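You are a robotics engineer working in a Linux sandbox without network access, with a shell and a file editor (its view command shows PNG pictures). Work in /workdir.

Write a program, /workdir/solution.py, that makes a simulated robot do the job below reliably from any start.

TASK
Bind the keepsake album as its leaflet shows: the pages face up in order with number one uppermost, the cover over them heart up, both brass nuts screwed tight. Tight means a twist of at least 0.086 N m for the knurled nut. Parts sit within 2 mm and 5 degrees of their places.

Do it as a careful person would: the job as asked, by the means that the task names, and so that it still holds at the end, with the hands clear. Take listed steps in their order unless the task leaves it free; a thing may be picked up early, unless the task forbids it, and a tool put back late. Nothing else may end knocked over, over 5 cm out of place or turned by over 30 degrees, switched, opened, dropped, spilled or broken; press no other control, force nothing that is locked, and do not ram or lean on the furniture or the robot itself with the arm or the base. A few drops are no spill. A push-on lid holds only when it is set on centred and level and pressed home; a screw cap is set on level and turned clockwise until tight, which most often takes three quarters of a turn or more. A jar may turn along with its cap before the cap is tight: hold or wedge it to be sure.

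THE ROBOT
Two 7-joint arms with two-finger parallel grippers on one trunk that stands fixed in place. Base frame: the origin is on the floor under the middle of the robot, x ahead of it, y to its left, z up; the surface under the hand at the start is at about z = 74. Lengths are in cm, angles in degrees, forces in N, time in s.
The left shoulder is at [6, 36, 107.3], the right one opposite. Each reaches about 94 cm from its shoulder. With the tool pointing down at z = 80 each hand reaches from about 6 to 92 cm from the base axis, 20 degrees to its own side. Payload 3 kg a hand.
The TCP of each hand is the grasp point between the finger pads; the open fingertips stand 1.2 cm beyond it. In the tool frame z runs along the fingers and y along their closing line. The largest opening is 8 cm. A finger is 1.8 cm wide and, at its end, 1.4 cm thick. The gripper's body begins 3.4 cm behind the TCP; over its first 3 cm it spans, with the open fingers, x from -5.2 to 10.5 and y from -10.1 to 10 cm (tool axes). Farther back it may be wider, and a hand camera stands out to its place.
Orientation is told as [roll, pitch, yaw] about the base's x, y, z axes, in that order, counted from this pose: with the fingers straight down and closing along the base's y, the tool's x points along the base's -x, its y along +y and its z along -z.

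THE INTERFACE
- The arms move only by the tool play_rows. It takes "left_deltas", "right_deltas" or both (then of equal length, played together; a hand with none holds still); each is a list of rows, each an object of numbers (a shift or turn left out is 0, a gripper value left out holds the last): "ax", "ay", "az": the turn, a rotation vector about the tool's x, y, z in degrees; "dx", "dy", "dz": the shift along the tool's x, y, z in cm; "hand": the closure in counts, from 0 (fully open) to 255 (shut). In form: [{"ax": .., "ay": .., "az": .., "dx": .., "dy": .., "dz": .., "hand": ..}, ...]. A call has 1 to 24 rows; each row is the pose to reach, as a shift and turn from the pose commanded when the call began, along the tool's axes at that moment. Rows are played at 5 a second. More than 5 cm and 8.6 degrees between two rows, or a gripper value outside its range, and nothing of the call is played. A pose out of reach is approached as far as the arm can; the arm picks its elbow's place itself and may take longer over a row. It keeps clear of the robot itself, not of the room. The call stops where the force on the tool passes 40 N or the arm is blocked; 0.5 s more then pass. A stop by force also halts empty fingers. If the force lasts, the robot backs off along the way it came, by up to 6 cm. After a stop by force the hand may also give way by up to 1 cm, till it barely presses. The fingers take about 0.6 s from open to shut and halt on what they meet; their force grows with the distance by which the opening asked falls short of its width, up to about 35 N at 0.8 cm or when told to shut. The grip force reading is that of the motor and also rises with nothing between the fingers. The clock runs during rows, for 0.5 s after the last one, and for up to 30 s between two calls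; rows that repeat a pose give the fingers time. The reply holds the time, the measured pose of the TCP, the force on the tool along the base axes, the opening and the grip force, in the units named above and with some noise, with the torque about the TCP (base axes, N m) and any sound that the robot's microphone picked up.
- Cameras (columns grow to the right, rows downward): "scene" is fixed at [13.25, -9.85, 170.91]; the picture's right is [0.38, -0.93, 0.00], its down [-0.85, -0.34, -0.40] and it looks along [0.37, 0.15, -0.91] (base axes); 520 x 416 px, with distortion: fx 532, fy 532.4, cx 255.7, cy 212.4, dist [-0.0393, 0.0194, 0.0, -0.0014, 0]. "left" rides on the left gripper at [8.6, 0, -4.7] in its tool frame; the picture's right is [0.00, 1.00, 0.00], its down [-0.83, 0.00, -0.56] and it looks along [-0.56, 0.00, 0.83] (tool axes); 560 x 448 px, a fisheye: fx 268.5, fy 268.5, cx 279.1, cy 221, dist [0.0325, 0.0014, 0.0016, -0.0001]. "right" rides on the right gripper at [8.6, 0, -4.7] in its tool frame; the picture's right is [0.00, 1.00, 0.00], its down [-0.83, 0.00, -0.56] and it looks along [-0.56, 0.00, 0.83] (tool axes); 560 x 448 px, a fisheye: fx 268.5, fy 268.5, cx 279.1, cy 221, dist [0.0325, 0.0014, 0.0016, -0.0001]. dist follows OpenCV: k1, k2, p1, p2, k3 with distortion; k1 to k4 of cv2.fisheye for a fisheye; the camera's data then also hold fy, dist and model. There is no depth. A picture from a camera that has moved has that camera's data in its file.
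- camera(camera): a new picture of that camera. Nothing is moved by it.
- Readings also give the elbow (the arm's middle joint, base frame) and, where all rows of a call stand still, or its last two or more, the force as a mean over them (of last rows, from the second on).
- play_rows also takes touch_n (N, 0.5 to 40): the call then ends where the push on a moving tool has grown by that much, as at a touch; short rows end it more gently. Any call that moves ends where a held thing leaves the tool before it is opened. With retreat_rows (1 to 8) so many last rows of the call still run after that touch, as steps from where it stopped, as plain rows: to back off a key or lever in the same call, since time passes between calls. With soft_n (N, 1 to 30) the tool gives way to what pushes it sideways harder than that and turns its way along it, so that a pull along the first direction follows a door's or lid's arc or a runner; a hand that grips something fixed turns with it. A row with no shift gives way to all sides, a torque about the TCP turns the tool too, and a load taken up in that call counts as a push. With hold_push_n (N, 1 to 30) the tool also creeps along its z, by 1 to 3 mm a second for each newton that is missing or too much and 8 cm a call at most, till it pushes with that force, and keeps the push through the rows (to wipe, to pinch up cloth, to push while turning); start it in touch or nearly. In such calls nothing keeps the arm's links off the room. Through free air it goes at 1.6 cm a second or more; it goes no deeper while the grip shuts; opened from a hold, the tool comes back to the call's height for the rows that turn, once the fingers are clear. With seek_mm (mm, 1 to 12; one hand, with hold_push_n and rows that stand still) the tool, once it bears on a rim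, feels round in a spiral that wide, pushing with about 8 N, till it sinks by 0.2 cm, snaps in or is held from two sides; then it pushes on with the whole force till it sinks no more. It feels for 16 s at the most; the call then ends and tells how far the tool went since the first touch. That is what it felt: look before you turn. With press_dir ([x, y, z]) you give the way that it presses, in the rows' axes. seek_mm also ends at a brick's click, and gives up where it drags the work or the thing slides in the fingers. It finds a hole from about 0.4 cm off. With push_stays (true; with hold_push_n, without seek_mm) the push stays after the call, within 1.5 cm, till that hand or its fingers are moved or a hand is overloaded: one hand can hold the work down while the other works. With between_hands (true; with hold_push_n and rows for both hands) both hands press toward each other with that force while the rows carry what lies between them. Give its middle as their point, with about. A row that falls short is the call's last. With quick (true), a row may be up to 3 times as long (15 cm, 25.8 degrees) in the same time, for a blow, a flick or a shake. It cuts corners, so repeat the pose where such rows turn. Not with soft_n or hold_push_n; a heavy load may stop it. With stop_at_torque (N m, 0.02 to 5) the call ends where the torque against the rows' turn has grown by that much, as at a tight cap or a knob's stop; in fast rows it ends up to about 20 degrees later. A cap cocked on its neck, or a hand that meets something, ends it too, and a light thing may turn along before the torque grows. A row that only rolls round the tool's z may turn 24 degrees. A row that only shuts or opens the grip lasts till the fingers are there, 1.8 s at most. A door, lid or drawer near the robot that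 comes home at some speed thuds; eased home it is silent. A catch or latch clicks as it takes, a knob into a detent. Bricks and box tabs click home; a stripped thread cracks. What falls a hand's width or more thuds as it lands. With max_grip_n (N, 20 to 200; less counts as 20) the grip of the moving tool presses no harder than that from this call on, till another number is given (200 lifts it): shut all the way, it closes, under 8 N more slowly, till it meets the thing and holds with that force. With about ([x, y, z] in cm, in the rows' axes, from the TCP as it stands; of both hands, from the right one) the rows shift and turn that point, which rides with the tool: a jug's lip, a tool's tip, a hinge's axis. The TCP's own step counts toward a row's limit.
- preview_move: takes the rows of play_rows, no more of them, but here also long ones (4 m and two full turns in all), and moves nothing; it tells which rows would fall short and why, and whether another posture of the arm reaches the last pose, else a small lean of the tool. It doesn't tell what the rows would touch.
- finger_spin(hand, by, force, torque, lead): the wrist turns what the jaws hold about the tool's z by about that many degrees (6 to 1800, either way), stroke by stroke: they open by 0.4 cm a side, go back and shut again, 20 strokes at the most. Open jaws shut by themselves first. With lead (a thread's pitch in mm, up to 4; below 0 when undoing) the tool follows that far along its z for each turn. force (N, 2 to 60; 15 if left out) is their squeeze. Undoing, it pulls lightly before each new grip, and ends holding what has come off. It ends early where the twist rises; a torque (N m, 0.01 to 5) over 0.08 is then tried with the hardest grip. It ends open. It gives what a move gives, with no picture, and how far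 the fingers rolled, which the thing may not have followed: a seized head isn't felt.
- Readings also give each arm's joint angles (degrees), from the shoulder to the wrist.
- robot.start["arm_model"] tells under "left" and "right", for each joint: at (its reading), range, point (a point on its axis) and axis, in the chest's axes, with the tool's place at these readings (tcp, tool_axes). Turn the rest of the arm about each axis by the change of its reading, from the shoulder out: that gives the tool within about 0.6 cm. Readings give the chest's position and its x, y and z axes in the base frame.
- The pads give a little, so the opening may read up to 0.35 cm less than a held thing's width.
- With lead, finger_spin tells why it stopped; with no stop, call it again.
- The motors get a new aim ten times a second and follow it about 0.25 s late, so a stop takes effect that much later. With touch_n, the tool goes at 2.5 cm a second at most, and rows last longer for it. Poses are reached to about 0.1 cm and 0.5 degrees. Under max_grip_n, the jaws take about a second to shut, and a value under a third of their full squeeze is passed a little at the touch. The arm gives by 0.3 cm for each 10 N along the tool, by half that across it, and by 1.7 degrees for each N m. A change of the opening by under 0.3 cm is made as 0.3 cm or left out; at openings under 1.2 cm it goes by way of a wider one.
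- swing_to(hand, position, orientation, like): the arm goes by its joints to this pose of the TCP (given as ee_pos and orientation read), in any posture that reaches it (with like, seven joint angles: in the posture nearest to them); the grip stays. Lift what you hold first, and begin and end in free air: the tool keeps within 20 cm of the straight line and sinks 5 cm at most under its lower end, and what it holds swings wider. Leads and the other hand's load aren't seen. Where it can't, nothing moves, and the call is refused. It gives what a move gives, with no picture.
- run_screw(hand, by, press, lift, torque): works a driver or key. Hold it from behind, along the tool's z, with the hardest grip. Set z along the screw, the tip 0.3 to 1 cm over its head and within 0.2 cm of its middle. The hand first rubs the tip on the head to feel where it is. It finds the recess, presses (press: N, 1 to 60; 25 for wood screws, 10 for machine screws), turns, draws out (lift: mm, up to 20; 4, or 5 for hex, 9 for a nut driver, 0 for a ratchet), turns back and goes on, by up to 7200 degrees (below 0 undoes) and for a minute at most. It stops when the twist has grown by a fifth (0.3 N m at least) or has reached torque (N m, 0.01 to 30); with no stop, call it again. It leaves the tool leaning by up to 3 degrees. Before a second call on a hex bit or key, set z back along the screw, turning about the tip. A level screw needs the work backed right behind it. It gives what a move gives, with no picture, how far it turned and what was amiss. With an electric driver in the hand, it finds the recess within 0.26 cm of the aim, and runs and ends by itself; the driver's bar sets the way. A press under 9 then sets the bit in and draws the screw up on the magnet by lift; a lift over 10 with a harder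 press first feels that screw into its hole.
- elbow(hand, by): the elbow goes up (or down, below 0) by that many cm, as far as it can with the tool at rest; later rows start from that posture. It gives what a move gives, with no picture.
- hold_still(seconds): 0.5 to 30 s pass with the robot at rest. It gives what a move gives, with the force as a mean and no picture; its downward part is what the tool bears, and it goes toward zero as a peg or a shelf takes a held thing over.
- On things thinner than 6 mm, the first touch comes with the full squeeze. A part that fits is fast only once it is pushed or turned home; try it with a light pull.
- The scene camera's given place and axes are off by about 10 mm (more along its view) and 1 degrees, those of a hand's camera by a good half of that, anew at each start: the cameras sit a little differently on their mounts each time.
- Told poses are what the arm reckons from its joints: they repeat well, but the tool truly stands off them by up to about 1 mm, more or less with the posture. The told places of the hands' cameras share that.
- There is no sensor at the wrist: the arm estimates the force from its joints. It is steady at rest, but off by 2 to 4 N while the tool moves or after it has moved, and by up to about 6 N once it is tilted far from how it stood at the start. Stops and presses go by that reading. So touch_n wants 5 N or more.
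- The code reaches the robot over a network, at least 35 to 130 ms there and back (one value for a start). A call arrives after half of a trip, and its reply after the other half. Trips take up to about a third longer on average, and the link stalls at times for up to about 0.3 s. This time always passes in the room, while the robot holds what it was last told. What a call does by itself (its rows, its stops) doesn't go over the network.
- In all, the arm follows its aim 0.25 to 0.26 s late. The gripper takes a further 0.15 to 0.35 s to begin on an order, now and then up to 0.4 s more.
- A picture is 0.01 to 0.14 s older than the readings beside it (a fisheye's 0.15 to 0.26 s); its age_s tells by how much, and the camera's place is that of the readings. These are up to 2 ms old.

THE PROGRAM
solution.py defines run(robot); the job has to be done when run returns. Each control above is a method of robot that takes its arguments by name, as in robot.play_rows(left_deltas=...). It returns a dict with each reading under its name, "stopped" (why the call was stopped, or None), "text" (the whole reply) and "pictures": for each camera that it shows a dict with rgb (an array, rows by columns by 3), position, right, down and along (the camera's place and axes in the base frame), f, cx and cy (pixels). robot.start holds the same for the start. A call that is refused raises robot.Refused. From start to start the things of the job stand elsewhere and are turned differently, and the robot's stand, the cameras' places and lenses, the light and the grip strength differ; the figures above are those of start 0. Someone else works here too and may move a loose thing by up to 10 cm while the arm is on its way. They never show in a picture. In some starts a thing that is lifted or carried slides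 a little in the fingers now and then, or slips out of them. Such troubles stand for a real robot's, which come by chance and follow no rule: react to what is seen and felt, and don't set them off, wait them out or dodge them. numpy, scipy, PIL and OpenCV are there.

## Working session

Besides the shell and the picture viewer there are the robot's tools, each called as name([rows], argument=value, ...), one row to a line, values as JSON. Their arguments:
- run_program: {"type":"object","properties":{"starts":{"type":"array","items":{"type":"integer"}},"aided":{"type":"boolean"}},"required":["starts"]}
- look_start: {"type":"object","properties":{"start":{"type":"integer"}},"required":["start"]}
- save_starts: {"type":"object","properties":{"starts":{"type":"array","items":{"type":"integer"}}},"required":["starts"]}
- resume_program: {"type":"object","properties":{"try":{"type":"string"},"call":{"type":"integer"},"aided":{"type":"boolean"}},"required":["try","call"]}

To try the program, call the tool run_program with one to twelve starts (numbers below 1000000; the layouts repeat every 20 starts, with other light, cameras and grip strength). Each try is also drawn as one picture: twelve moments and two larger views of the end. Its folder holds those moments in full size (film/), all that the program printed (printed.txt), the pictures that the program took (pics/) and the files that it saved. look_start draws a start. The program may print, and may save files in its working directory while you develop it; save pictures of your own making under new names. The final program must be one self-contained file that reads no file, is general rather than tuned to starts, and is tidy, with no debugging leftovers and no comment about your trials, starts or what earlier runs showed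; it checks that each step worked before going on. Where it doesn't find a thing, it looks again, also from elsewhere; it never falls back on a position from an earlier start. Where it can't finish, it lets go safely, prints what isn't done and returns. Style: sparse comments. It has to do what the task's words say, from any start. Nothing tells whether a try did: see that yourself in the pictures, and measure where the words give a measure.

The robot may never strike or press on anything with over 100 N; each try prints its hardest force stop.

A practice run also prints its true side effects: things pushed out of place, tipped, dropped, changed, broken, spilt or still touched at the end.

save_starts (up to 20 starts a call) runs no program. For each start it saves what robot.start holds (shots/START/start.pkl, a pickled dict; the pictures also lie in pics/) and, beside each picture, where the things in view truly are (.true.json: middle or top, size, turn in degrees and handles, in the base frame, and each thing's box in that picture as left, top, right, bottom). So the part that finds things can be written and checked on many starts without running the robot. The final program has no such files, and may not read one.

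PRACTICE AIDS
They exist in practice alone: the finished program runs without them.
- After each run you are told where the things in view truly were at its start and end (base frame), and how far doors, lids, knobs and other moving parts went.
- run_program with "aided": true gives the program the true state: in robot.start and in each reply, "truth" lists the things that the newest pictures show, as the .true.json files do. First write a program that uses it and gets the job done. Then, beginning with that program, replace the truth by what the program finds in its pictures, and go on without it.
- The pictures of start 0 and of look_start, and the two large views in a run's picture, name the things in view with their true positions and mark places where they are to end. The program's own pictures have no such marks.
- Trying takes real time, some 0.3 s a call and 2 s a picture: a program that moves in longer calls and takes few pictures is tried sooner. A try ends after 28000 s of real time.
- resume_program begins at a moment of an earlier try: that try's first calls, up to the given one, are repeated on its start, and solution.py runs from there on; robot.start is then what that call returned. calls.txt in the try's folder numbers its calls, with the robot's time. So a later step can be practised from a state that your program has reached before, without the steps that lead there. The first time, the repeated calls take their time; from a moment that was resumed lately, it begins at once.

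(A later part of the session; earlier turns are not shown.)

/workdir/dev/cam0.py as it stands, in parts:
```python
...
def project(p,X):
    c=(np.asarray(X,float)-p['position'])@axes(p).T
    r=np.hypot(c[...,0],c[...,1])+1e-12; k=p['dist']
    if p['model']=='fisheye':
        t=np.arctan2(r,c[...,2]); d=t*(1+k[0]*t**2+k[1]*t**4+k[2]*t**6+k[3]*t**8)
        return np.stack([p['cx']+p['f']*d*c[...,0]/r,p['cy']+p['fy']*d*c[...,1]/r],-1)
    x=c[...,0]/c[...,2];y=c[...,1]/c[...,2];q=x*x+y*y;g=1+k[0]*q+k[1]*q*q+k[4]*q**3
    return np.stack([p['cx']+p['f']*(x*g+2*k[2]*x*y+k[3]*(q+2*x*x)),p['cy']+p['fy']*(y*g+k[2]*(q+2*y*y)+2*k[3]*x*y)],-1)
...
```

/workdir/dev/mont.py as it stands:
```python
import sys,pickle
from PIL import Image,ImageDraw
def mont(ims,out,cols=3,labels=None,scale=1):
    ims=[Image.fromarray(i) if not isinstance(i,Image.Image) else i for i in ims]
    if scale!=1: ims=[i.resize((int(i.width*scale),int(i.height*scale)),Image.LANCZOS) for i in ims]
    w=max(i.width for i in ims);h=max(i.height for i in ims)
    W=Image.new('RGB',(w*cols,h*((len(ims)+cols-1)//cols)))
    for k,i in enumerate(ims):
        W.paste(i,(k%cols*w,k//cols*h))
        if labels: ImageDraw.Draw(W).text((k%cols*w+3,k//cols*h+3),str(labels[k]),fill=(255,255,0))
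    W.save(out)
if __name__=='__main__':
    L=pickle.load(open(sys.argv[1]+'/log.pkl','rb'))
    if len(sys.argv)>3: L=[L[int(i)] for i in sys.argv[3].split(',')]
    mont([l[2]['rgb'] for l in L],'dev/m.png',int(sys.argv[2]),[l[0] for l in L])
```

View /workdir/dev/m.png

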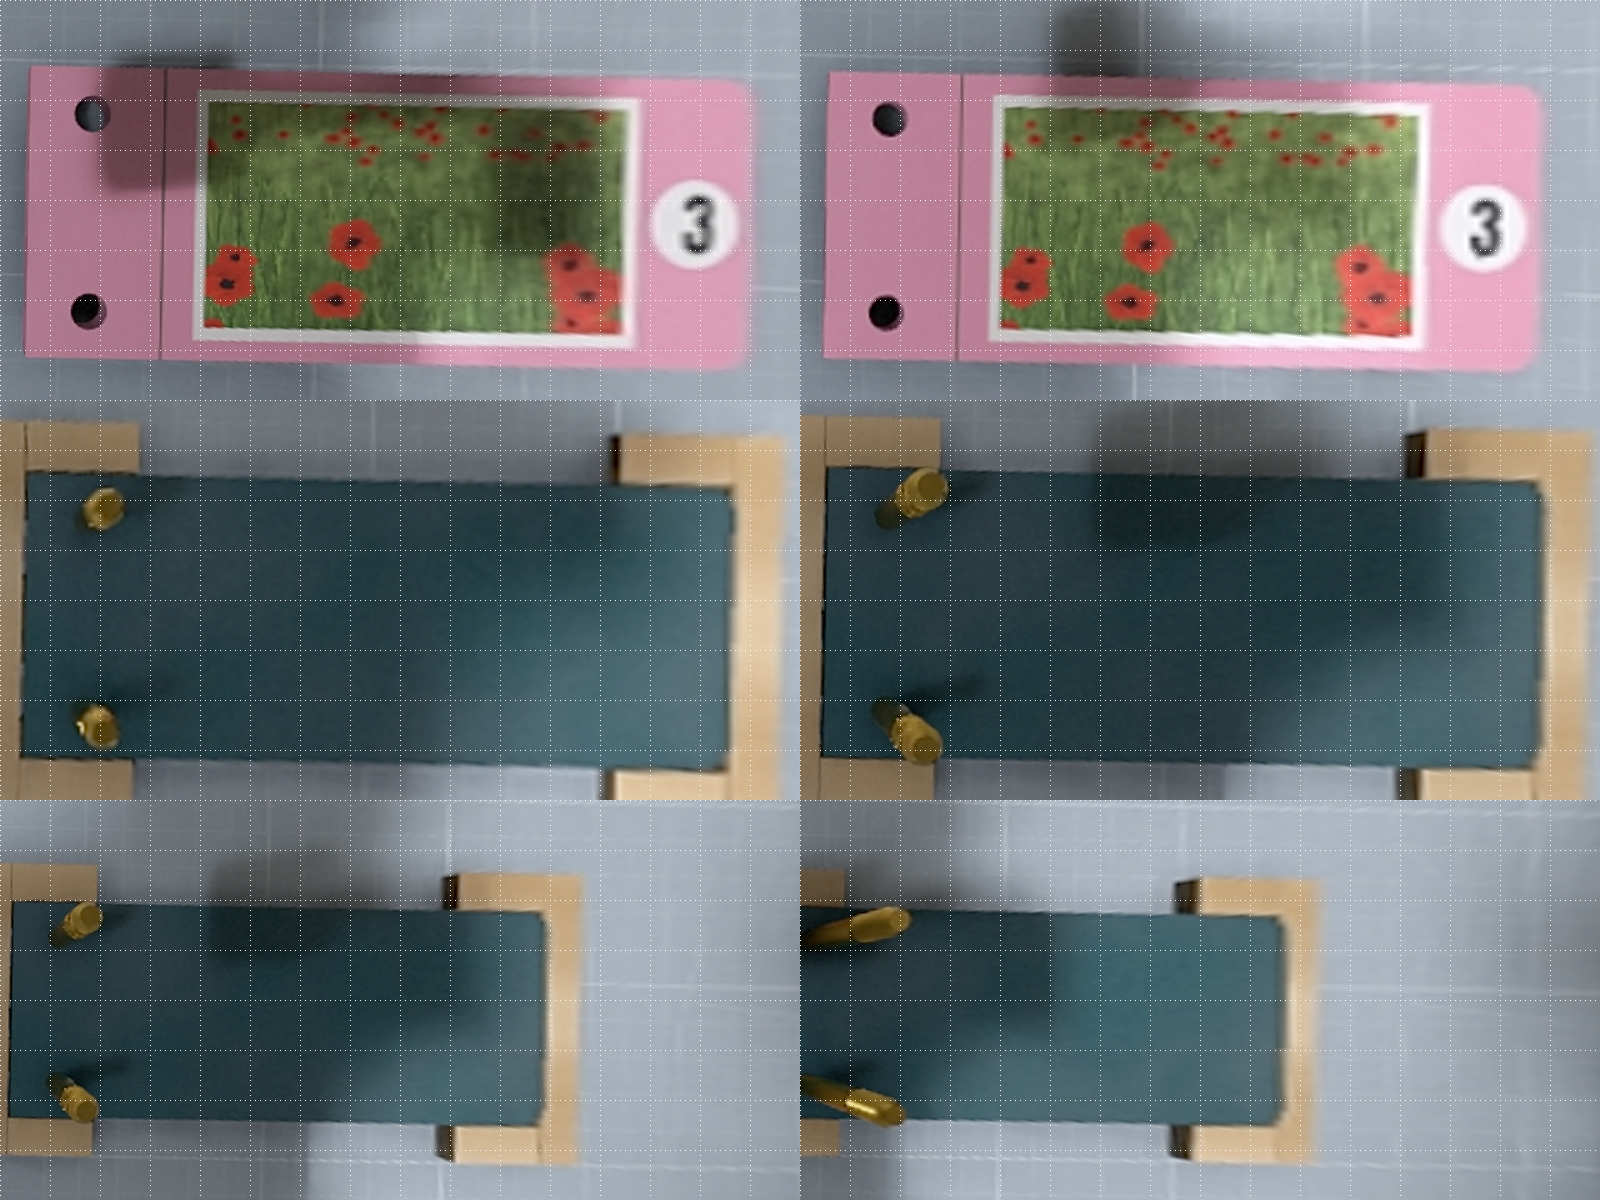

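```bash
cd /workdir; cat > dev/lib0.py <<'E'
import numpy as np, time, pickle
from scipy.spatial.transform import Rotation as Rot
R0=np.diag([-1.,1,-1])
def ori(r=0,p=0,y=0): return Rot.from_euler('xyz',[r,p,y],degrees=True).as_matrix()@R0
class B:
    def __init__(s,robot):
        s.r=robot; s.last=dict(robot.start); s.log=[]; s.yaw={h:robot.start[h+'_orientation'][2] for h in('left','right')}
    def pose(s,h): return np.array(s.last[h+'_ee_pos']),ori(*s.last[h+'_orientation'])
    def call(s,name,**k):
        o=getattr(s.r,name)(**k)
        s.last={**s.last,**{a:b for a,b in o.items() if a not in('pictures',)}}
        for h in s.yaw:
            y=s.last[h+'_orientation'][2]; s.yaw[h]+=(y-s.yaw[h]+180)%360-180
        return o
    def rows(s,h,p,yaw,pitch,step,turn,hand=None):
        p0,Ra=s.pose(h); a0=np.array([*s.last[h+'_orientation'][:2],s.yaw[h]]); a1=np.array([0,pitch,yaw])
        d=Ra.T@(np.array(p,float)-p0)
        n=int(max(1,np.ceil(np.linalg.norm(d)/step),np.ceil(np.linalg.norm(a1-a0)/turn)))
        out=[]
        for i in range(1,n+1):
            f=i/n; w=Rot.from_matrix(Ra.T@ori(*(a0+f*(a1-a0)))).as_rotvec(degrees=True)
            r=dict(zip(('dx','dy','dz','ax','ay','az'),map(float,[*(d*f),*w])))
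            if hand is not None: r['hand']=hand
            out.append(r)
        return out
    def go(s,h,p,yaw=None,pitch=0,step=4.0,turn=8.0,hand=None,fine=0,**k):
        if yaw is None: yaw=s.yaw[h]
        for _ in range(6):
            rows=s.rows(h,p,yaw,pitch,step,turn,hand)
            o=s.call('play_rows',**{h+'_deltas':rows[:20]},**k)
            if o['stopped']: print('STOP',o['stopped']); return o
            if 'out of reach' in o['text']: print('SHORT',h,p,yaw,[l for l in o['text'].split('\n') if 'out of reach' in l]); raise RuntimeError
            if len(rows)<=20:
                if fine and np.linalg.norm(s.pose(h)[0]-p)>0.03: fine-=1; continue
                return o
    def grip(s,h,w,**k): return s.call('play_rows',**{h+'_deltas':[{'hand':float(np.clip(255*(1-w/8),0,255))}]*2},**k)
    def snap(s,c,tag):
        o=s.call('camera',camera=c); s.log.append((tag,c,o['pictures'][c],dict(s.last))); return o
    def st(s,h,tag): print(tag,*[s.last.get(h+k) for k in('_ee_pos','_orientation','_ft_force','_width','_grip_force','_joint angles')])
    def tr(s,n): return [t for t in s.last['truth'] if t['name']==n]
    def save(s): pickle.dump(s.log,open('log.pkl','wb'))
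E
cat dev/lib0.py - > solution.py <<'E'
def run(robot):
    b=B(robot)
    try: main(b)
    finally: b.save()
def main(b):
    T={t['name']:np.array(t['centre']) for t in b.last['truth']}
    nuts=[np.array(t['centre']) for t in b.tr('knurled nut')]
    C=T['back cover with posts']
    park={'left':[42,38,95],'right':[42,-40,95]}
    for h in park: b.go(h,park[h],-90 if h=='left' else -60)
    top=75.3
    for name,h in (('page four','right'),('page three','left'),('page two','left'),('page one','right'),('front cover','left')):
        c=T[name]
        b.go(h,[c[0],c[1],84],-90); b.grip(h,7.2); b.snap(h,name+' above')
        b.go(h,[c[0],c[1],75.9+1.2-0.3],-90,step=2,fine=2); b.st(h,'down'); b.snap(h,name+' down')
        o=b.grip(h,0,max_grip_n=20); b.st(h,'grip'); b.snap(h,name+' grip')
        b.go(h,[c[0],c[1],80],-90,step=1.5); b.snap(h,name+' lifted'); print(b.tr(name))
        b.go(h,[C[0],C[1]-2.8,79.2],-90,step=3,fine=2); b.st(h,'before'); b.snap(h,name+' before'); print(b.tr(name))
        t=np.array(b.tr(name)[0]['centre']); e=t[:2]-b.pose(h)[0][:2]
        b.go(h,[C[0]-e[0],C[1]-e[1],79.0],-90,step=1,fine=2); b.snap(h,name+' over'); b.st(h,'over')
        b.go(h,[C[0]-e[0],C[1]-e[1],top+1.35],-90,step=0.3,touch_n=6); b.st(h,'low'); b.snap(h,name+' low'); print(b.tr(name))
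        b.grip(h,6.6); b.snap(h,name+' open')
        b.go(h,[C[0],C[1],81],-90); b.snap(h,name+' done'); print(b.tr(name))
        b.go(h,park[h],-90 if h=='left' else -60)
        top+=0.3
    h='left'
    for c,sx in zip(nuts,(1,-1)):
        b.go(h,[c[0],c[1],84],0); b.grip(h,3.5); b.snap(h,'nut above')
        b.go(h,[c[0],c[1],74.9+1.2+0.3],0,step=2,fine=2); b.snap(h,'nut down')
        b.grip(h,0,max_grip_n=20); b.st(h,'grip'); b.snap(h,'nut grip')
        b.go(h,[c[0],c[1],80],0,step=1.5); b.snap(h,'nut lifted')
        P=[C[0]+1.9*sx,C[1]+5.8]
        b.go(h,[P[0]+3,P[1],80],0,step=3); b.snap(h,'nut before')
        b.go(h,[*P,79.6],0,step=1,fine=2); b.snap(h,'nut over'); print(b.tr('knurled nut'))
        o=b.go(h,[*P,78.0],0,step=0.15,touch_n=6); b.st(h,'touch'); b.snap(h,'nut touch'); print(b.tr('knurled nut'))
        for i in range(2):
            o=b.call('finger_spin',hand=h,by=1800,lead=1.0,torque=0.12,force=15); print(o['text']); b.snap(h,'spun'); print(b.tr('knurled nut'))
            if o['stopped']: break
        p=b.pose(h)[0]; b.go(h,[p[0],p[1],84]); b.snap(h,'after')
    b.go(h,park[h],-60)
E
```

```text
(no output)
```

run_program(starts=[2], aided=true)

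```text
start 2: the program crashed; ended at 274 s after 153 calls; force stops 0; side effects: none; picture: runs/003_start2/film.png
truly, at the start (base frame, cm): page four middle [57.7, -20.6, 76.1], turned -90.0 degrees; page three middle [47.7, 29.4, 76.1], turned -90.0 degrees; page two middle [57.7, 29.4, 76.1], turned -90.0 degrees; page one middle [47.7, -20.6, 76.1], turned -90.0 degrees; front cover middle [37.7, 29.4, 76.1], turned -90.0 degrees; knurled nut middle [60.3, 4.6, 75.5], turned -167.0 degrees; knurled nut middle [44.0, 9.4, 75.5], turned 101.0 degrees; back cover with posts middle [50.2, 4.4, 76.3], turned -90.0 degrees; keepsake album project board middle [46.2, 4.4, 74.9], turned -90.0 degrees; keepsake album leaflet middle [77.3, 10.7, 87.3], turned -91.0 degrees; cardboard base middle [55.9, 54.9, 74.5], turned 102.0 degrees
truly, at the end (base frame, cm): page four middle [50.3, 4.5, 75.6], turned -90.0 degrees; page three middle [50.3, 4.4, 75.9], turned -90.0 degrees; page two middle [50.3, 4.5, 76.2], turned -89.0 degrees; page one middle [50.4, 4.4, 76.6], turned -89.0 degrees; front cover middle [50.2, 4.4, 76.9], turned -90.0 degrees; knurled nut middle [52.1, 10.2, 77.8], turned -62.0 degrees; knurled nut middle [44.0, 9.4, 75.5], turned 101.0 degrees; keepsake album project board middle [46.2, 4.4, 74.9], turned -90.0 degrees; back cover with posts middle [50.2, 4.4, 76.3], turned -90.0 degrees; keepsake album leaflet middle [77.3, 10.7, 87.3], turned -91.0 degrees
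07.31]
chest axes: [[1.0, 0.0, 0.0], [0.0, 1.0, 0.0], [0.0, 0.0, 1.0]]
stops so far: 2
fingers rolled: 1160.0
strokes: 7
[{'name': 'knurled nut', 'centre': [52.1, 10.2, 77.9], 'size': [1.8, 1.8, 1.3], 'yaw': 114.0, 'tilt': 0, 'foot_top_z': [77.3, 78.6]}, {'name': 'knurled nut', 'centre': [44.0, 9.4, 75.5], 'size': [1.8, 1.8, 1.3], 'yaw': 101.0, 'tilt': 0, 'foot_top_z': [74.9, 76.2]}]
t: 265.7
left_ee_pos: [52.08, 10.15, 78.89]
left_orientation: [0.0, 1.4, -95.1]
left_ft_force: [-0.7, 0.2, 1.4]
left_mean force: [-0.76, 0.15, 1.37]
left_wrist_torque: [0.09, -0.1, 0.09]
left_width: 2.8
left_grip_force: 0.0
left_joint angles: [8.0, 28.7, 19.1, 129.2, -24.2, 26.0, -48.2]
left_elbow: [27.4, 30.29, 131.29]
right_ee_pos: [43.2, -34.3, 92.94]
right_orientation: [0.5, 0.0, -63.4]
right_ft_force: [-1.0, 0.7, 0.1]
right_mean force: [-1.05, 0.76, 0.21]
right_wrist_torque: [-0.11, 0.01, 0.0]
right_width: 6.65
right_grip_force: 0.0
right_joint angles: [49.3, -23.9, -51.5, 159.1, -29.4, 39.7, 87.1]
right_elbow: [5.58, -46.41, 138.29]
chest position: [-0.01, 0.01, 107.31]
chest axes: [[1.0, 0.0, 0.0], [0.0, 1.0, 0.0], [0.0, 0.0, 1.0]]
stops so far: 2
fingers rolled: 555.0
strokes: 7
stopped: the twist at the wrist rose to the torque asked for
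[{'name': 'knurled nut', 'centre': [52.1, 10.2, 77.8], 'size': [1.8, 1.8, 1.3], 'yaw': -62.0, 'tilt': 0, 'foot_top_z': [77.1, 78.4]}, {'name': 'knurled nut', 'centre': [44.0, 9.4, 75.5], 'size': [1.8, 1.8, 1.3], 'yaw': 101.0, 'tilt': 0, 'foot_top_z': [74.9, 76.2]}]
SHORT left [np.float64(44.0), np.float64(9.4), 84] 0 ['left hand out of reach, approached as far as the arm can: row 6 (row 6: joint 7 at its end (1 is at the shoulder); short by 0.2 cm and 6.0 degrees)']
Traceback (most recent call last):
  File "solution.py", line 44, in run
    try: main(b)
         ~~~~^^^
  File "solution.py", line 69, in main
    b.go(h,[c[0],c[1],84],0); b.grip(h,3.5); b.snap(h,'nut above')
    ~~~~^^^^^^^^^^^^^^^^^^^^
  File "solution.py", line 32, in go
    if 'out of reach' in o['text']: print('SHORT',h,p,yaw,[l for l in o['text'].split('\n') if 'out of reach' in l]); raise RuntimeError
                                                                                                                      ^^^^^^^^^^^^^^^^^^
RuntimeError
```

```bash
cd /workdir; grep -v -E "^(chest|right_|left_(ft|wrist|elbow))" runs/003_start2/printed.txt | sed -E "s/'size': \[[^]]*\], //g; s/'name': //g" | cut -c1-260 | head -90; tail -12 runs/003_start2/calls.txt
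```

```text
down [57.7, -20.59, 76.82] [0.0, 0.1, -89.8] [0.1, 0.0, 0.4] 7.2 0.1 [19.0, 31.0, -2.1, 127.4, 3.3, 21.6, 104.0]
grip [57.7, -20.6, 76.77] [0.0, 0.1, -89.9] [-0.9, 0.7, 0.7] 5.55 18.0 [19.1, 31.0, -2.1, 127.4, 3.2, 21.6, 104.1]
[{'page four', 'centre': [57.7, -20.6, 79.3], 'yaw': -90.0, 'tilt': 0, 'foot_top_z': [79.2, 79.5]}]
before [50.19, 1.58, 79.21] [-0.1, -0.2, -90.0] [0.8, -0.5, -1.2] 5.55 18.1 [67.5, 35.7, -26.0, 118.3, 28.5, 32.3, 111.3]
[{'page four', 'centre': [50.2, 1.6, 78.5], 'yaw': -90.0, 'tilt': 0, 'foot_top_z': [78.3, 78.7]}]
over [50.19, 4.37, 79.0] [0.4, 0.1, -90.0] [-0.1, -1.4, -0.3] 5.55 17.4 [71.2, 38.9, -28.2, 114.3, 31.6, 34.0, 111.7]
STOP stopped in row 8 (right hand): the force on the tool changed by as much as was asked; the commanded pose now lies on the row's line, as far along as the tool got
low [50.22, 4.42, 76.64] [-0.1, 0.3, -90.0] [0.0, 0.2, 0.4] 5.55 17.8 [69.3, 41.8, -26.0, 112.9, 33.3, 32.7, 110.5]
[{'page four', 'centre': [50.2, 4.4, 75.9], 'yaw': -90.0, 'tilt': 0, 'foot_top_z': [75.7, 76.1]}]
[{'page four', 'centre': [50.2, 4.4, 75.6], 'yaw': -90.0, 'tilt': 0, 'foot_top_z': [75.4, 75.7]}]
STOP stopped in row 12 (right hand): the arm was blocked; the commanded pose is now the measured one
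down [47.66, 29.39, 76.77] [0.0, 0.2, -90.0] [0.6, 0.8, 1.5] 7.2 0.0 [18.7, 20.9, -6.8, 149.5, 12.9, 10.0, -90.3]
grip [47.66, 29.43, 76.74] [-0.1, -0.3, -89.9] [-0.6, 0.0, 1.4] 5.55 18.4 [17.3, 20.9, -5.6, 149.5, 13.7, 10.0, -91.3]
[{'page three', 'centre': [47.7, 29.3, 79.4], 'yaw': -90.0, 'tilt': 1, 'foot_top_z': [79.1, 79.7]}]
before [50.22, 1.56, 79.12] [0.1, 0.2, -90.1] [-0.6, -1.6, 0.6] 5.55 18.5 [46.1, 30.1, -7.5, 123.9, 7.8, 26.5, -57.5]
[{'page three', 'centre': [50.2, 1.6, 78.5], 'yaw': -90.0, 'tilt': 1, 'foot_top_z': [78.2, 78.8]}]
over [50.24, 4.32, 79.0] [0.1, 0.1, -89.7] [-2.0, 0.6, -0.3] 5.55 18.2 [43.8, 28.5, -7.3, 127.2, 8.0, 24.7, -59.7]
low [50.26, 4.41, 76.99] [0.1, 0.0, -90.2] [-0.8, 0.9, 0.6] 5.55 17.9 [42.7, 31.3, -6.3, 126.5, 8.5, 22.5, -60.7]
[{'page three', 'centre': [50.3, 4.4, 76.4], 'yaw': -90.0, 'tilt': 1, 'foot_top_z': [76.1, 76.6]}]
[{'page three', 'centre': [50.3, 4.3, 75.9], 'yaw': -90.0, 'tilt': 0, 'foot_top_z': [75.7, 76.1]}]
down [57.71, 29.49, 76.78] [-0.2, -0.4, -89.9] [-0.5, -0.3, -0.3] 7.25 0.0 [22.9, 30.3, -13.3, 130.4, 19.8, 21.3, -97.1]
grip [57.72, 29.5, 76.77] [-0.2, -0.4, -89.9] [-0.5, -0.1, -0.4] 5.55 17.9 [22.9, 30.3, -13.3, 130.4, 19.8, 21.3, -97.1]
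[{'page two', 'centre': [57.7, 29.3, 79.4], 'yaw': -90.0, 'tilt': 1, 'foot_top_z': [79.1, 79.6]}]
before [50.19, 1.59, 79.21] [-0.2, -0.3, -89.7] [-1.2, 0.2, 0.6] 5.55 17.4 [51.9, 30.5, -12.9, 123.7, 15.1, 27.3, -62.5]
[{'page two', 'centre': [50.2, 1.5, 78.5], 'yaw': -90.0, 'tilt': 1, 'foot_top_z': [78.3, 78.8]}]
over [50.23, 4.47, 79.01] [0.0, -0.3, -89.8] [0.1, -0.3, 0.7] 5.55 18.0 [51.1, 29.1, -14.1, 127.2, 16.7, 25.3, -66.3]
low [50.23, 4.48, 77.25] [0.0, 0.2, -90.3] [-0.1, 0.6, 2.3] 5.55 18.3 [50.5, 31.7, -13.2, 126.3, 17.0, 23.7, -66.7]
[{'page two', 'centre': [50.2, 4.4, 76.6], 'yaw': -90.0, 'tilt': 1, 'foot_top_z': [76.3, 76.9]}]
[{'page two', 'centre': [50.2, 4.4, 76.2], 'yaw': -90.0, 'tilt': 0, 'foot_top_z': [76.1, 76.4]}]
down [47.72, -20.52, 76.81] [-0.1, -0.2, -90.0] [-0.3, 1.1, 0.4] 7.25 0.0 [56.2, 26.8, -28.1, 142.7, 42.7, 18.0, 79.4]
grip [47.7, -20.56, 76.81] [-0.1, -0.2, -90.0] [0.5, 2.1, -0.2] 5.55 18.1 [56.1, 26.8, -28.0, 142.8, 42.7, 18.0, 79.3]
[{'page one', 'centre': [47.6, -20.6, 79.3], 'yaw': -90.0, 'tilt': 1, 'foot_top_z': [79.0, 79.5]}]
before [50.21, 1.53, 79.24] [-0.2, 0.3, -90.2] [-1.6, 1.1, 0.3] 5.55 17.7 [71.7, 37.0, -30.1, 118.1, 34.0, 33.4, 107.6]
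[{'page one', 'centre': [50.2, 1.5, 78.5], 'yaw': -90.0, 'tilt': 1, 'foot_top_z': [78.2, 78.8]}]
over [50.18, 4.49, 78.99] [-0.3, -0.1, -89.7] [0.5, 1.0, -0.7] 5.55 18.1 [72.5, 39.6, -29.6, 113.5, 33.0, 35.6, 110.6]
low [50.23, 4.38, 77.63] [0.3, 0.2, -90.2] [0.3, 1.0, 2.8] 5.55 18.4 [71.6, 41.1, -28.5, 113.4, 34.4, 33.6, 110.1]
[{'page one', 'centre': [50.2, 4.3, 76.9], 'yaw': -90.0, 'tilt': 1, 'foot_top_z': [76.7, 77.1]}]
[{'page one', 'centre': [50.2, 4.4, 76.6], 'yaw': -90.0, 'tilt': 0, 'foot_top_z': [76.4, 76.8]}]
STOP stopped in row 12 (right hand): the arm was blocked (forearm on something outside); the commanded pose is now the measured one
down [37.75, 29.33, 76.71] [0.0, 0.0, -89.8] [-0.4, 0.0, 0.7] 7.25 0.1 [26.6, 15.3, -4.0, 163.5, 42.7, 1.6, -109.7]
grip [37.75, 29.33, 76.7] [0.0, 0.0, -89.9] [-0.4, 0.0, 0.8] 5.55 17.8 [26.6, 15.3, -4.0, 163.5, 42.7, 1.6, -109.8]
[{'front cover', 'centre': [37.7, 29.5, 79.5], 'yaw': -90.0, 'tilt': 1, 'foot_top_z': [79.2, 79.7]}]
before [50.19, 1.65, 79.25] [-0.1, -0.2, -90.3] [-1.3, -1.2, 1.0] 5.55 17.5 [60.0, 31.8, -20.5, 123.3, 23.2, 28.5, -68.5]
[{'front cover', 'centre': [50.2, 1.7, 78.7], 'yaw': -90.0, 'tilt': 1, 'foot_top_z': [78.5, 78.9]}]
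over [50.13, 4.3, 79.0] [-0.1, -0.1, -90.2] [-0.3, -0.6, 1.0] 5.55 18.0 [59.2, 30.5, -21.3, 126.5, 24.5, 26.8, -71.8]
STOP stopped in row 4 (left hand): the force on the tool changed by as much as was asked; the commanded pose now lies on the row's line, as far along as the tool got
low [50.17, 4.35, 77.94] [-0.1, -0.1, -90.3] [-0.8, -0.6, -0.7] 5.55 18.1 [58.2, 32.0, -20.2, 126.1, 25.2, 25.7, -72.4]
[{'front cover', 'centre': [50.2, 4.4, 77.3], 'yaw': -90.0, 'tilt': 1, 'foot_top_z': [77.1, 77.6]}]
[{'front cover', 'centre': [50.2, 4.4, 76.9], 'yaw': -90.0, 'tilt': 0, 'foot_top_z': [76.7, 77.1]}]
grip [60.23, 4.6, 76.41] [0.2, -0.4, 0.0] [-0.9, 0.2, -0.5] 1.7 19.8 [55.0, 45.1, -25.1, 106.6, 30.9, 34.9, 10.6]
[{'knurled nut', 'centre': [52.2, 10.3, 78.7], 'yaw': -167.0, 'tilt': 0, 'foot_top_z': [78.1, 79.4]}, {'knurled nut', 'centre': [44.0, 9.4, 75.5], 'yaw': 101.0, 'tilt': 0, 'foot_top_z': [74.9, 76.2]}]
STOP stopped in row 5 (left hand): the force on the tool changed by as much as was asked; the commanded pose now lies on the row's line, as far along as the tool got
touch [52.07, 10.24, 79.13] [0.2, -0.1, 0.0] [-0.5, -0.2, 1.0] 1.7 20.1 [60.4, 30.4, -27.9, 129.2, 31.0, 26.9, 7.6]
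[{'knurled nut', 'centre': [52.1, 10.2, 78.3], 'yaw': -167.0, 'tilt': 0, 'foot_top_z': [77.6, 78.9]}, {'knurled nut', 'centre': [44.0, 9.4, 75.5], 'yaw': 101.0, 'tilt': 0, 'foot_top_z': [74.9, 76.2]}]
t: 203.7
left_ee_pos: [52.07, 10.14, 78.94]
left_orientation: [-0.2, -0.7, 99.1]
left_mean force: [-1.43, 1.06, -0.66]
left_width: 2.8
left_grip_force: 0.1
left_joint angles: [-19.2, 38.8, 44.9, 126.6, -51.4, 35.5, -196.6]
stops so far: 2
fingers rolled: 1160.0
strokes: 7
[{'knurled nut', 'centre': [52.1, 10.2, 77.9], 'yaw': 114.0, 'tilt': 0, 'foot_top_z': [77.3, 78.6]}, {'knurled nut', 'centre': [44.0, 9.4, 75.5], 'yaw': 101.0, 'tilt': 0, 'foot_top_z': [74.9, 76.2]}]
t: 265.7
left_ee_pos: [52.08, 10.15, 78.89]
left_orientation: [0.0, 1.4, -95.1]
left_mean force: [-0.76, 0.15, 1.37]
left_width: 2.8
left_grip_force: 0.0
left_joint angles: [8.0, 28.7, 19.1, 129.2, -24.2, 26.0, -48.2]
stops so far: 2
fingers rolled: 555.0
strokes: 7
stopped: the twist at the wrist rose to the torque asked for
[{'knurled nut', 'centre': [52.1, 10.2, 77.8], 'yaw': -62.0, 'tilt': 0, 'foot_top_z': [77.1, 78.4]}, {'knurled nut', 'centre': [44.0, 9.4, 75.5], 'yaw': 101.0, 'tilt': 0, 'foot_top_z': [74.9, 76.2]}]
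SHORT left [np.float64(44.0), np.float64(9.4), 84] 0 ['left hand out of reach, approached as far as the arm can: row 6 (row 6: joint 7 at its end (1 is at the shoulder); short by 0.2 cm and 6.0 degrees)']
Traceback (most recent call last):
  File "solution.py", line 44, in run
    try: main(b)
         ~~~~^^^
  File "solution.py", line 69, in main
    b.go(h,[c[0],c[1],84],0); b.grip(h,3.5); b.snap(h,'nut above')
    ~~~~^^^^^^^^^^^^^^^^^^^^
  File "solution.py", line 32, in go
142 139.2 s play_rows
143 139.3 s camera
144 140.9 s play_rows
145 141.0 s camera
146 203.7 s finger_spin
147 203.8 s camera
148 265.7 s finger_spin
149 265.8 s camera
150 266.9 s play_rows
151 266.9 s camera
152 271.6 s play_rows
153 273.5 s play_rows
```

View /workdir/runs/003_start2/film.png

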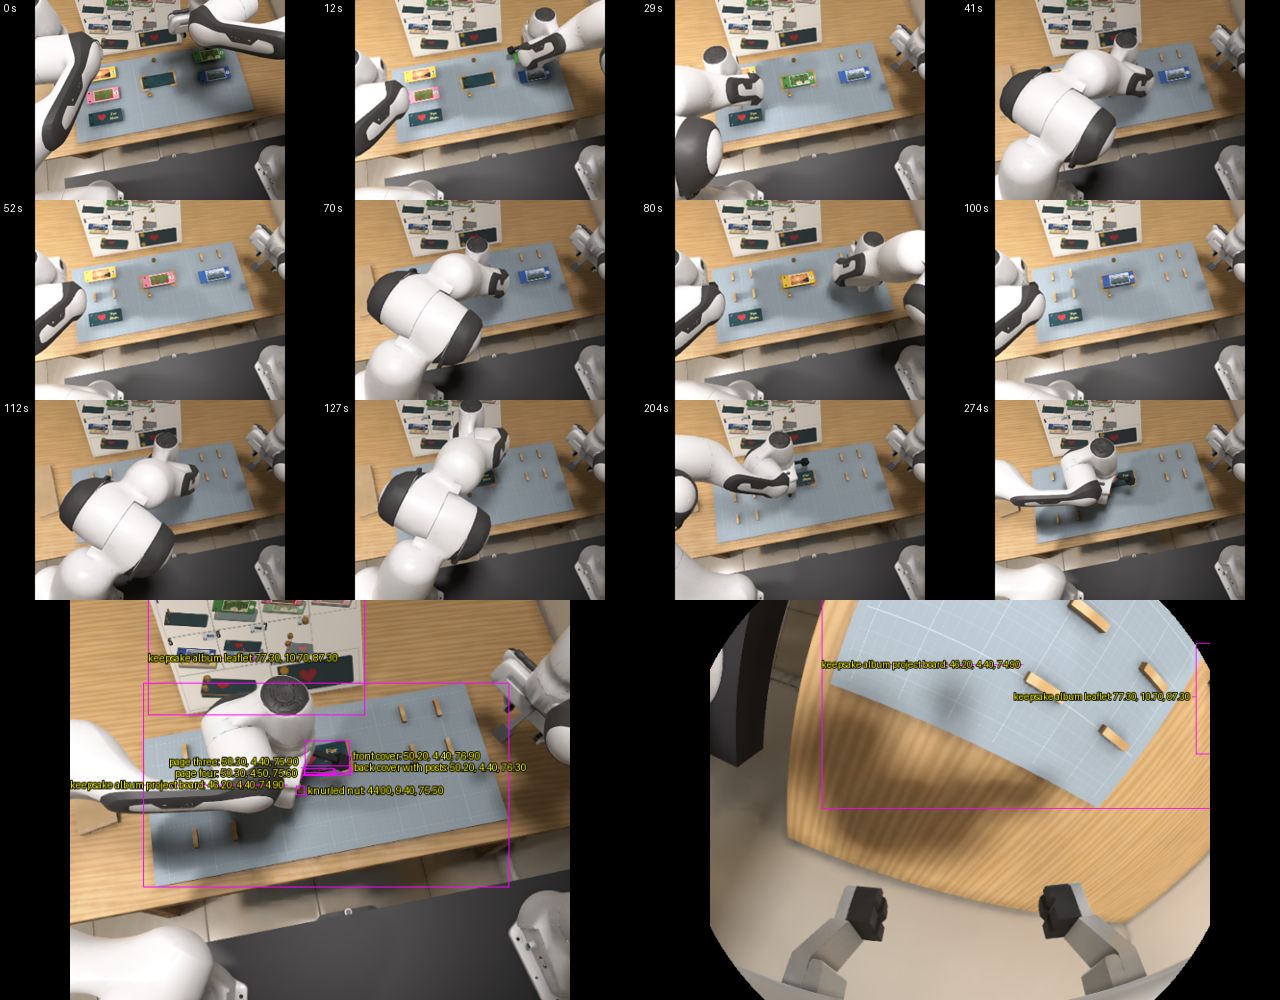

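```bash
cd /workdir; python3 dev/mont.py runs/003_start2 4 1,3,4,5,6,8,31,32,40,41,42,44,46,47,49,52
```

```text
(no output)
```

View /workdir/dev/m.png

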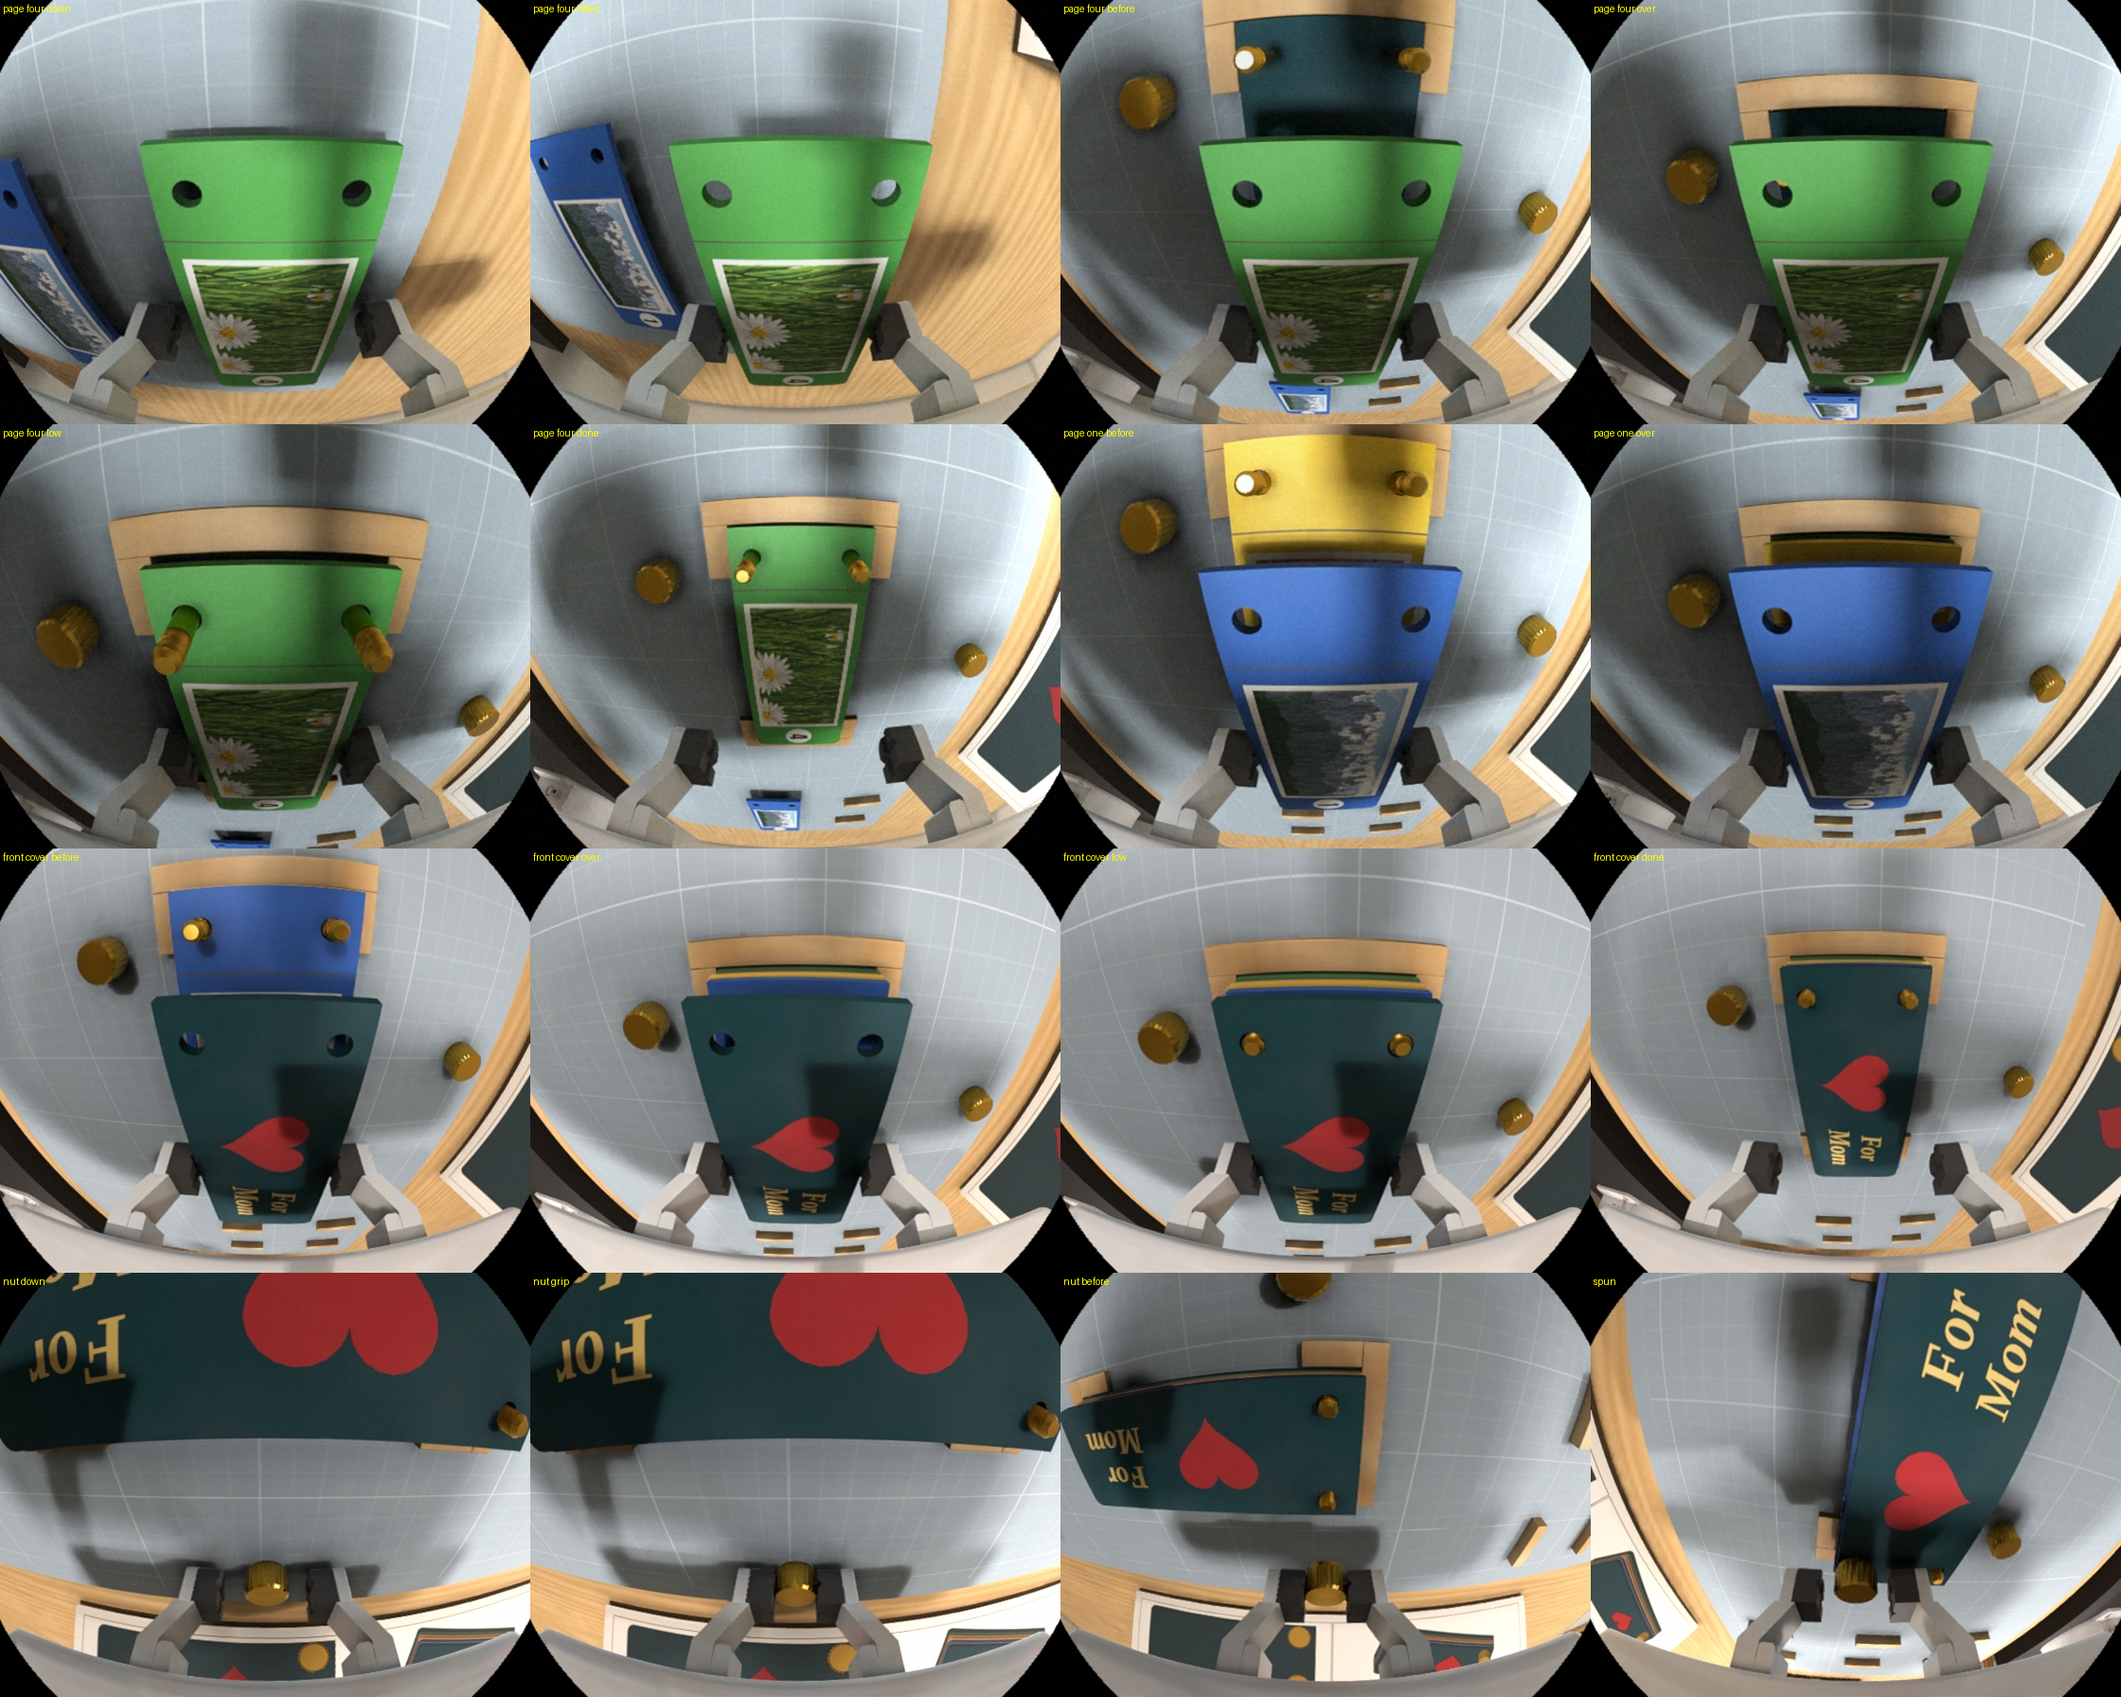

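```bash
cd /workdir/dev; python3 - <<'E'
from cam0 import *
from mont import mont
import json
ims=[]
for s in (1,17,16,6):
    d=pickle.load(open(f'../shots/{s}/start.pkl','rb')); p=d['pictures']['scene']; im=p['rgb'].copy()
    for y in (-50,-60,-70,-80,-90,-100):
        X=np.array([[x,y,0] for x in np.arange(0,40,2.)]); 
        for u in project(p,X): cv2.circle(im,tuple(np.int32(u)),1,(255,0,0),-1)
        cv2.putText(im,str(y),tuple(np.int32(u)-[25,0]),0,0.3,(255,255,0))
    for y in (-50,-60,-70,-80,-90):
        X=np.array([[x,y,74] for x in np.arange(20,100,4.)]); 
        for u in project(p,X): cv2.circle(im,tuple(np.int32(u)),1,(0,0,255),-1)
    ims.append(im)
mont(ims,'m.png',2,scale=1.5)
E
cd ..; cat dev/lib0.py - > solution.py <<'E'
def run(robot):
    b=B(robot)
    try: main(b)
    finally: b.save()
def show(b,o,h):
    print([l for l in o['text'].split('\n') if not l.startswith(('right_','chest','left_elbow','left_ft'))]); print([(t['centre'],t['yaw'],t['tilt']) for t in b.tr('knurled nut')],[(t['centre'],t['yaw']) for t in b.tr('front cover')])
def main(b):
    h='left'; b.snap(h,'s')
    for tq in (0.12,0.2,0.3,0.5):
        o=b.call('finger_spin',hand=h,by=120,lead=1.0,torque=tq,force=15); b.snap(h,'spun'); print(tq); show(b,o,h)
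E
```

```text
(no output)
```

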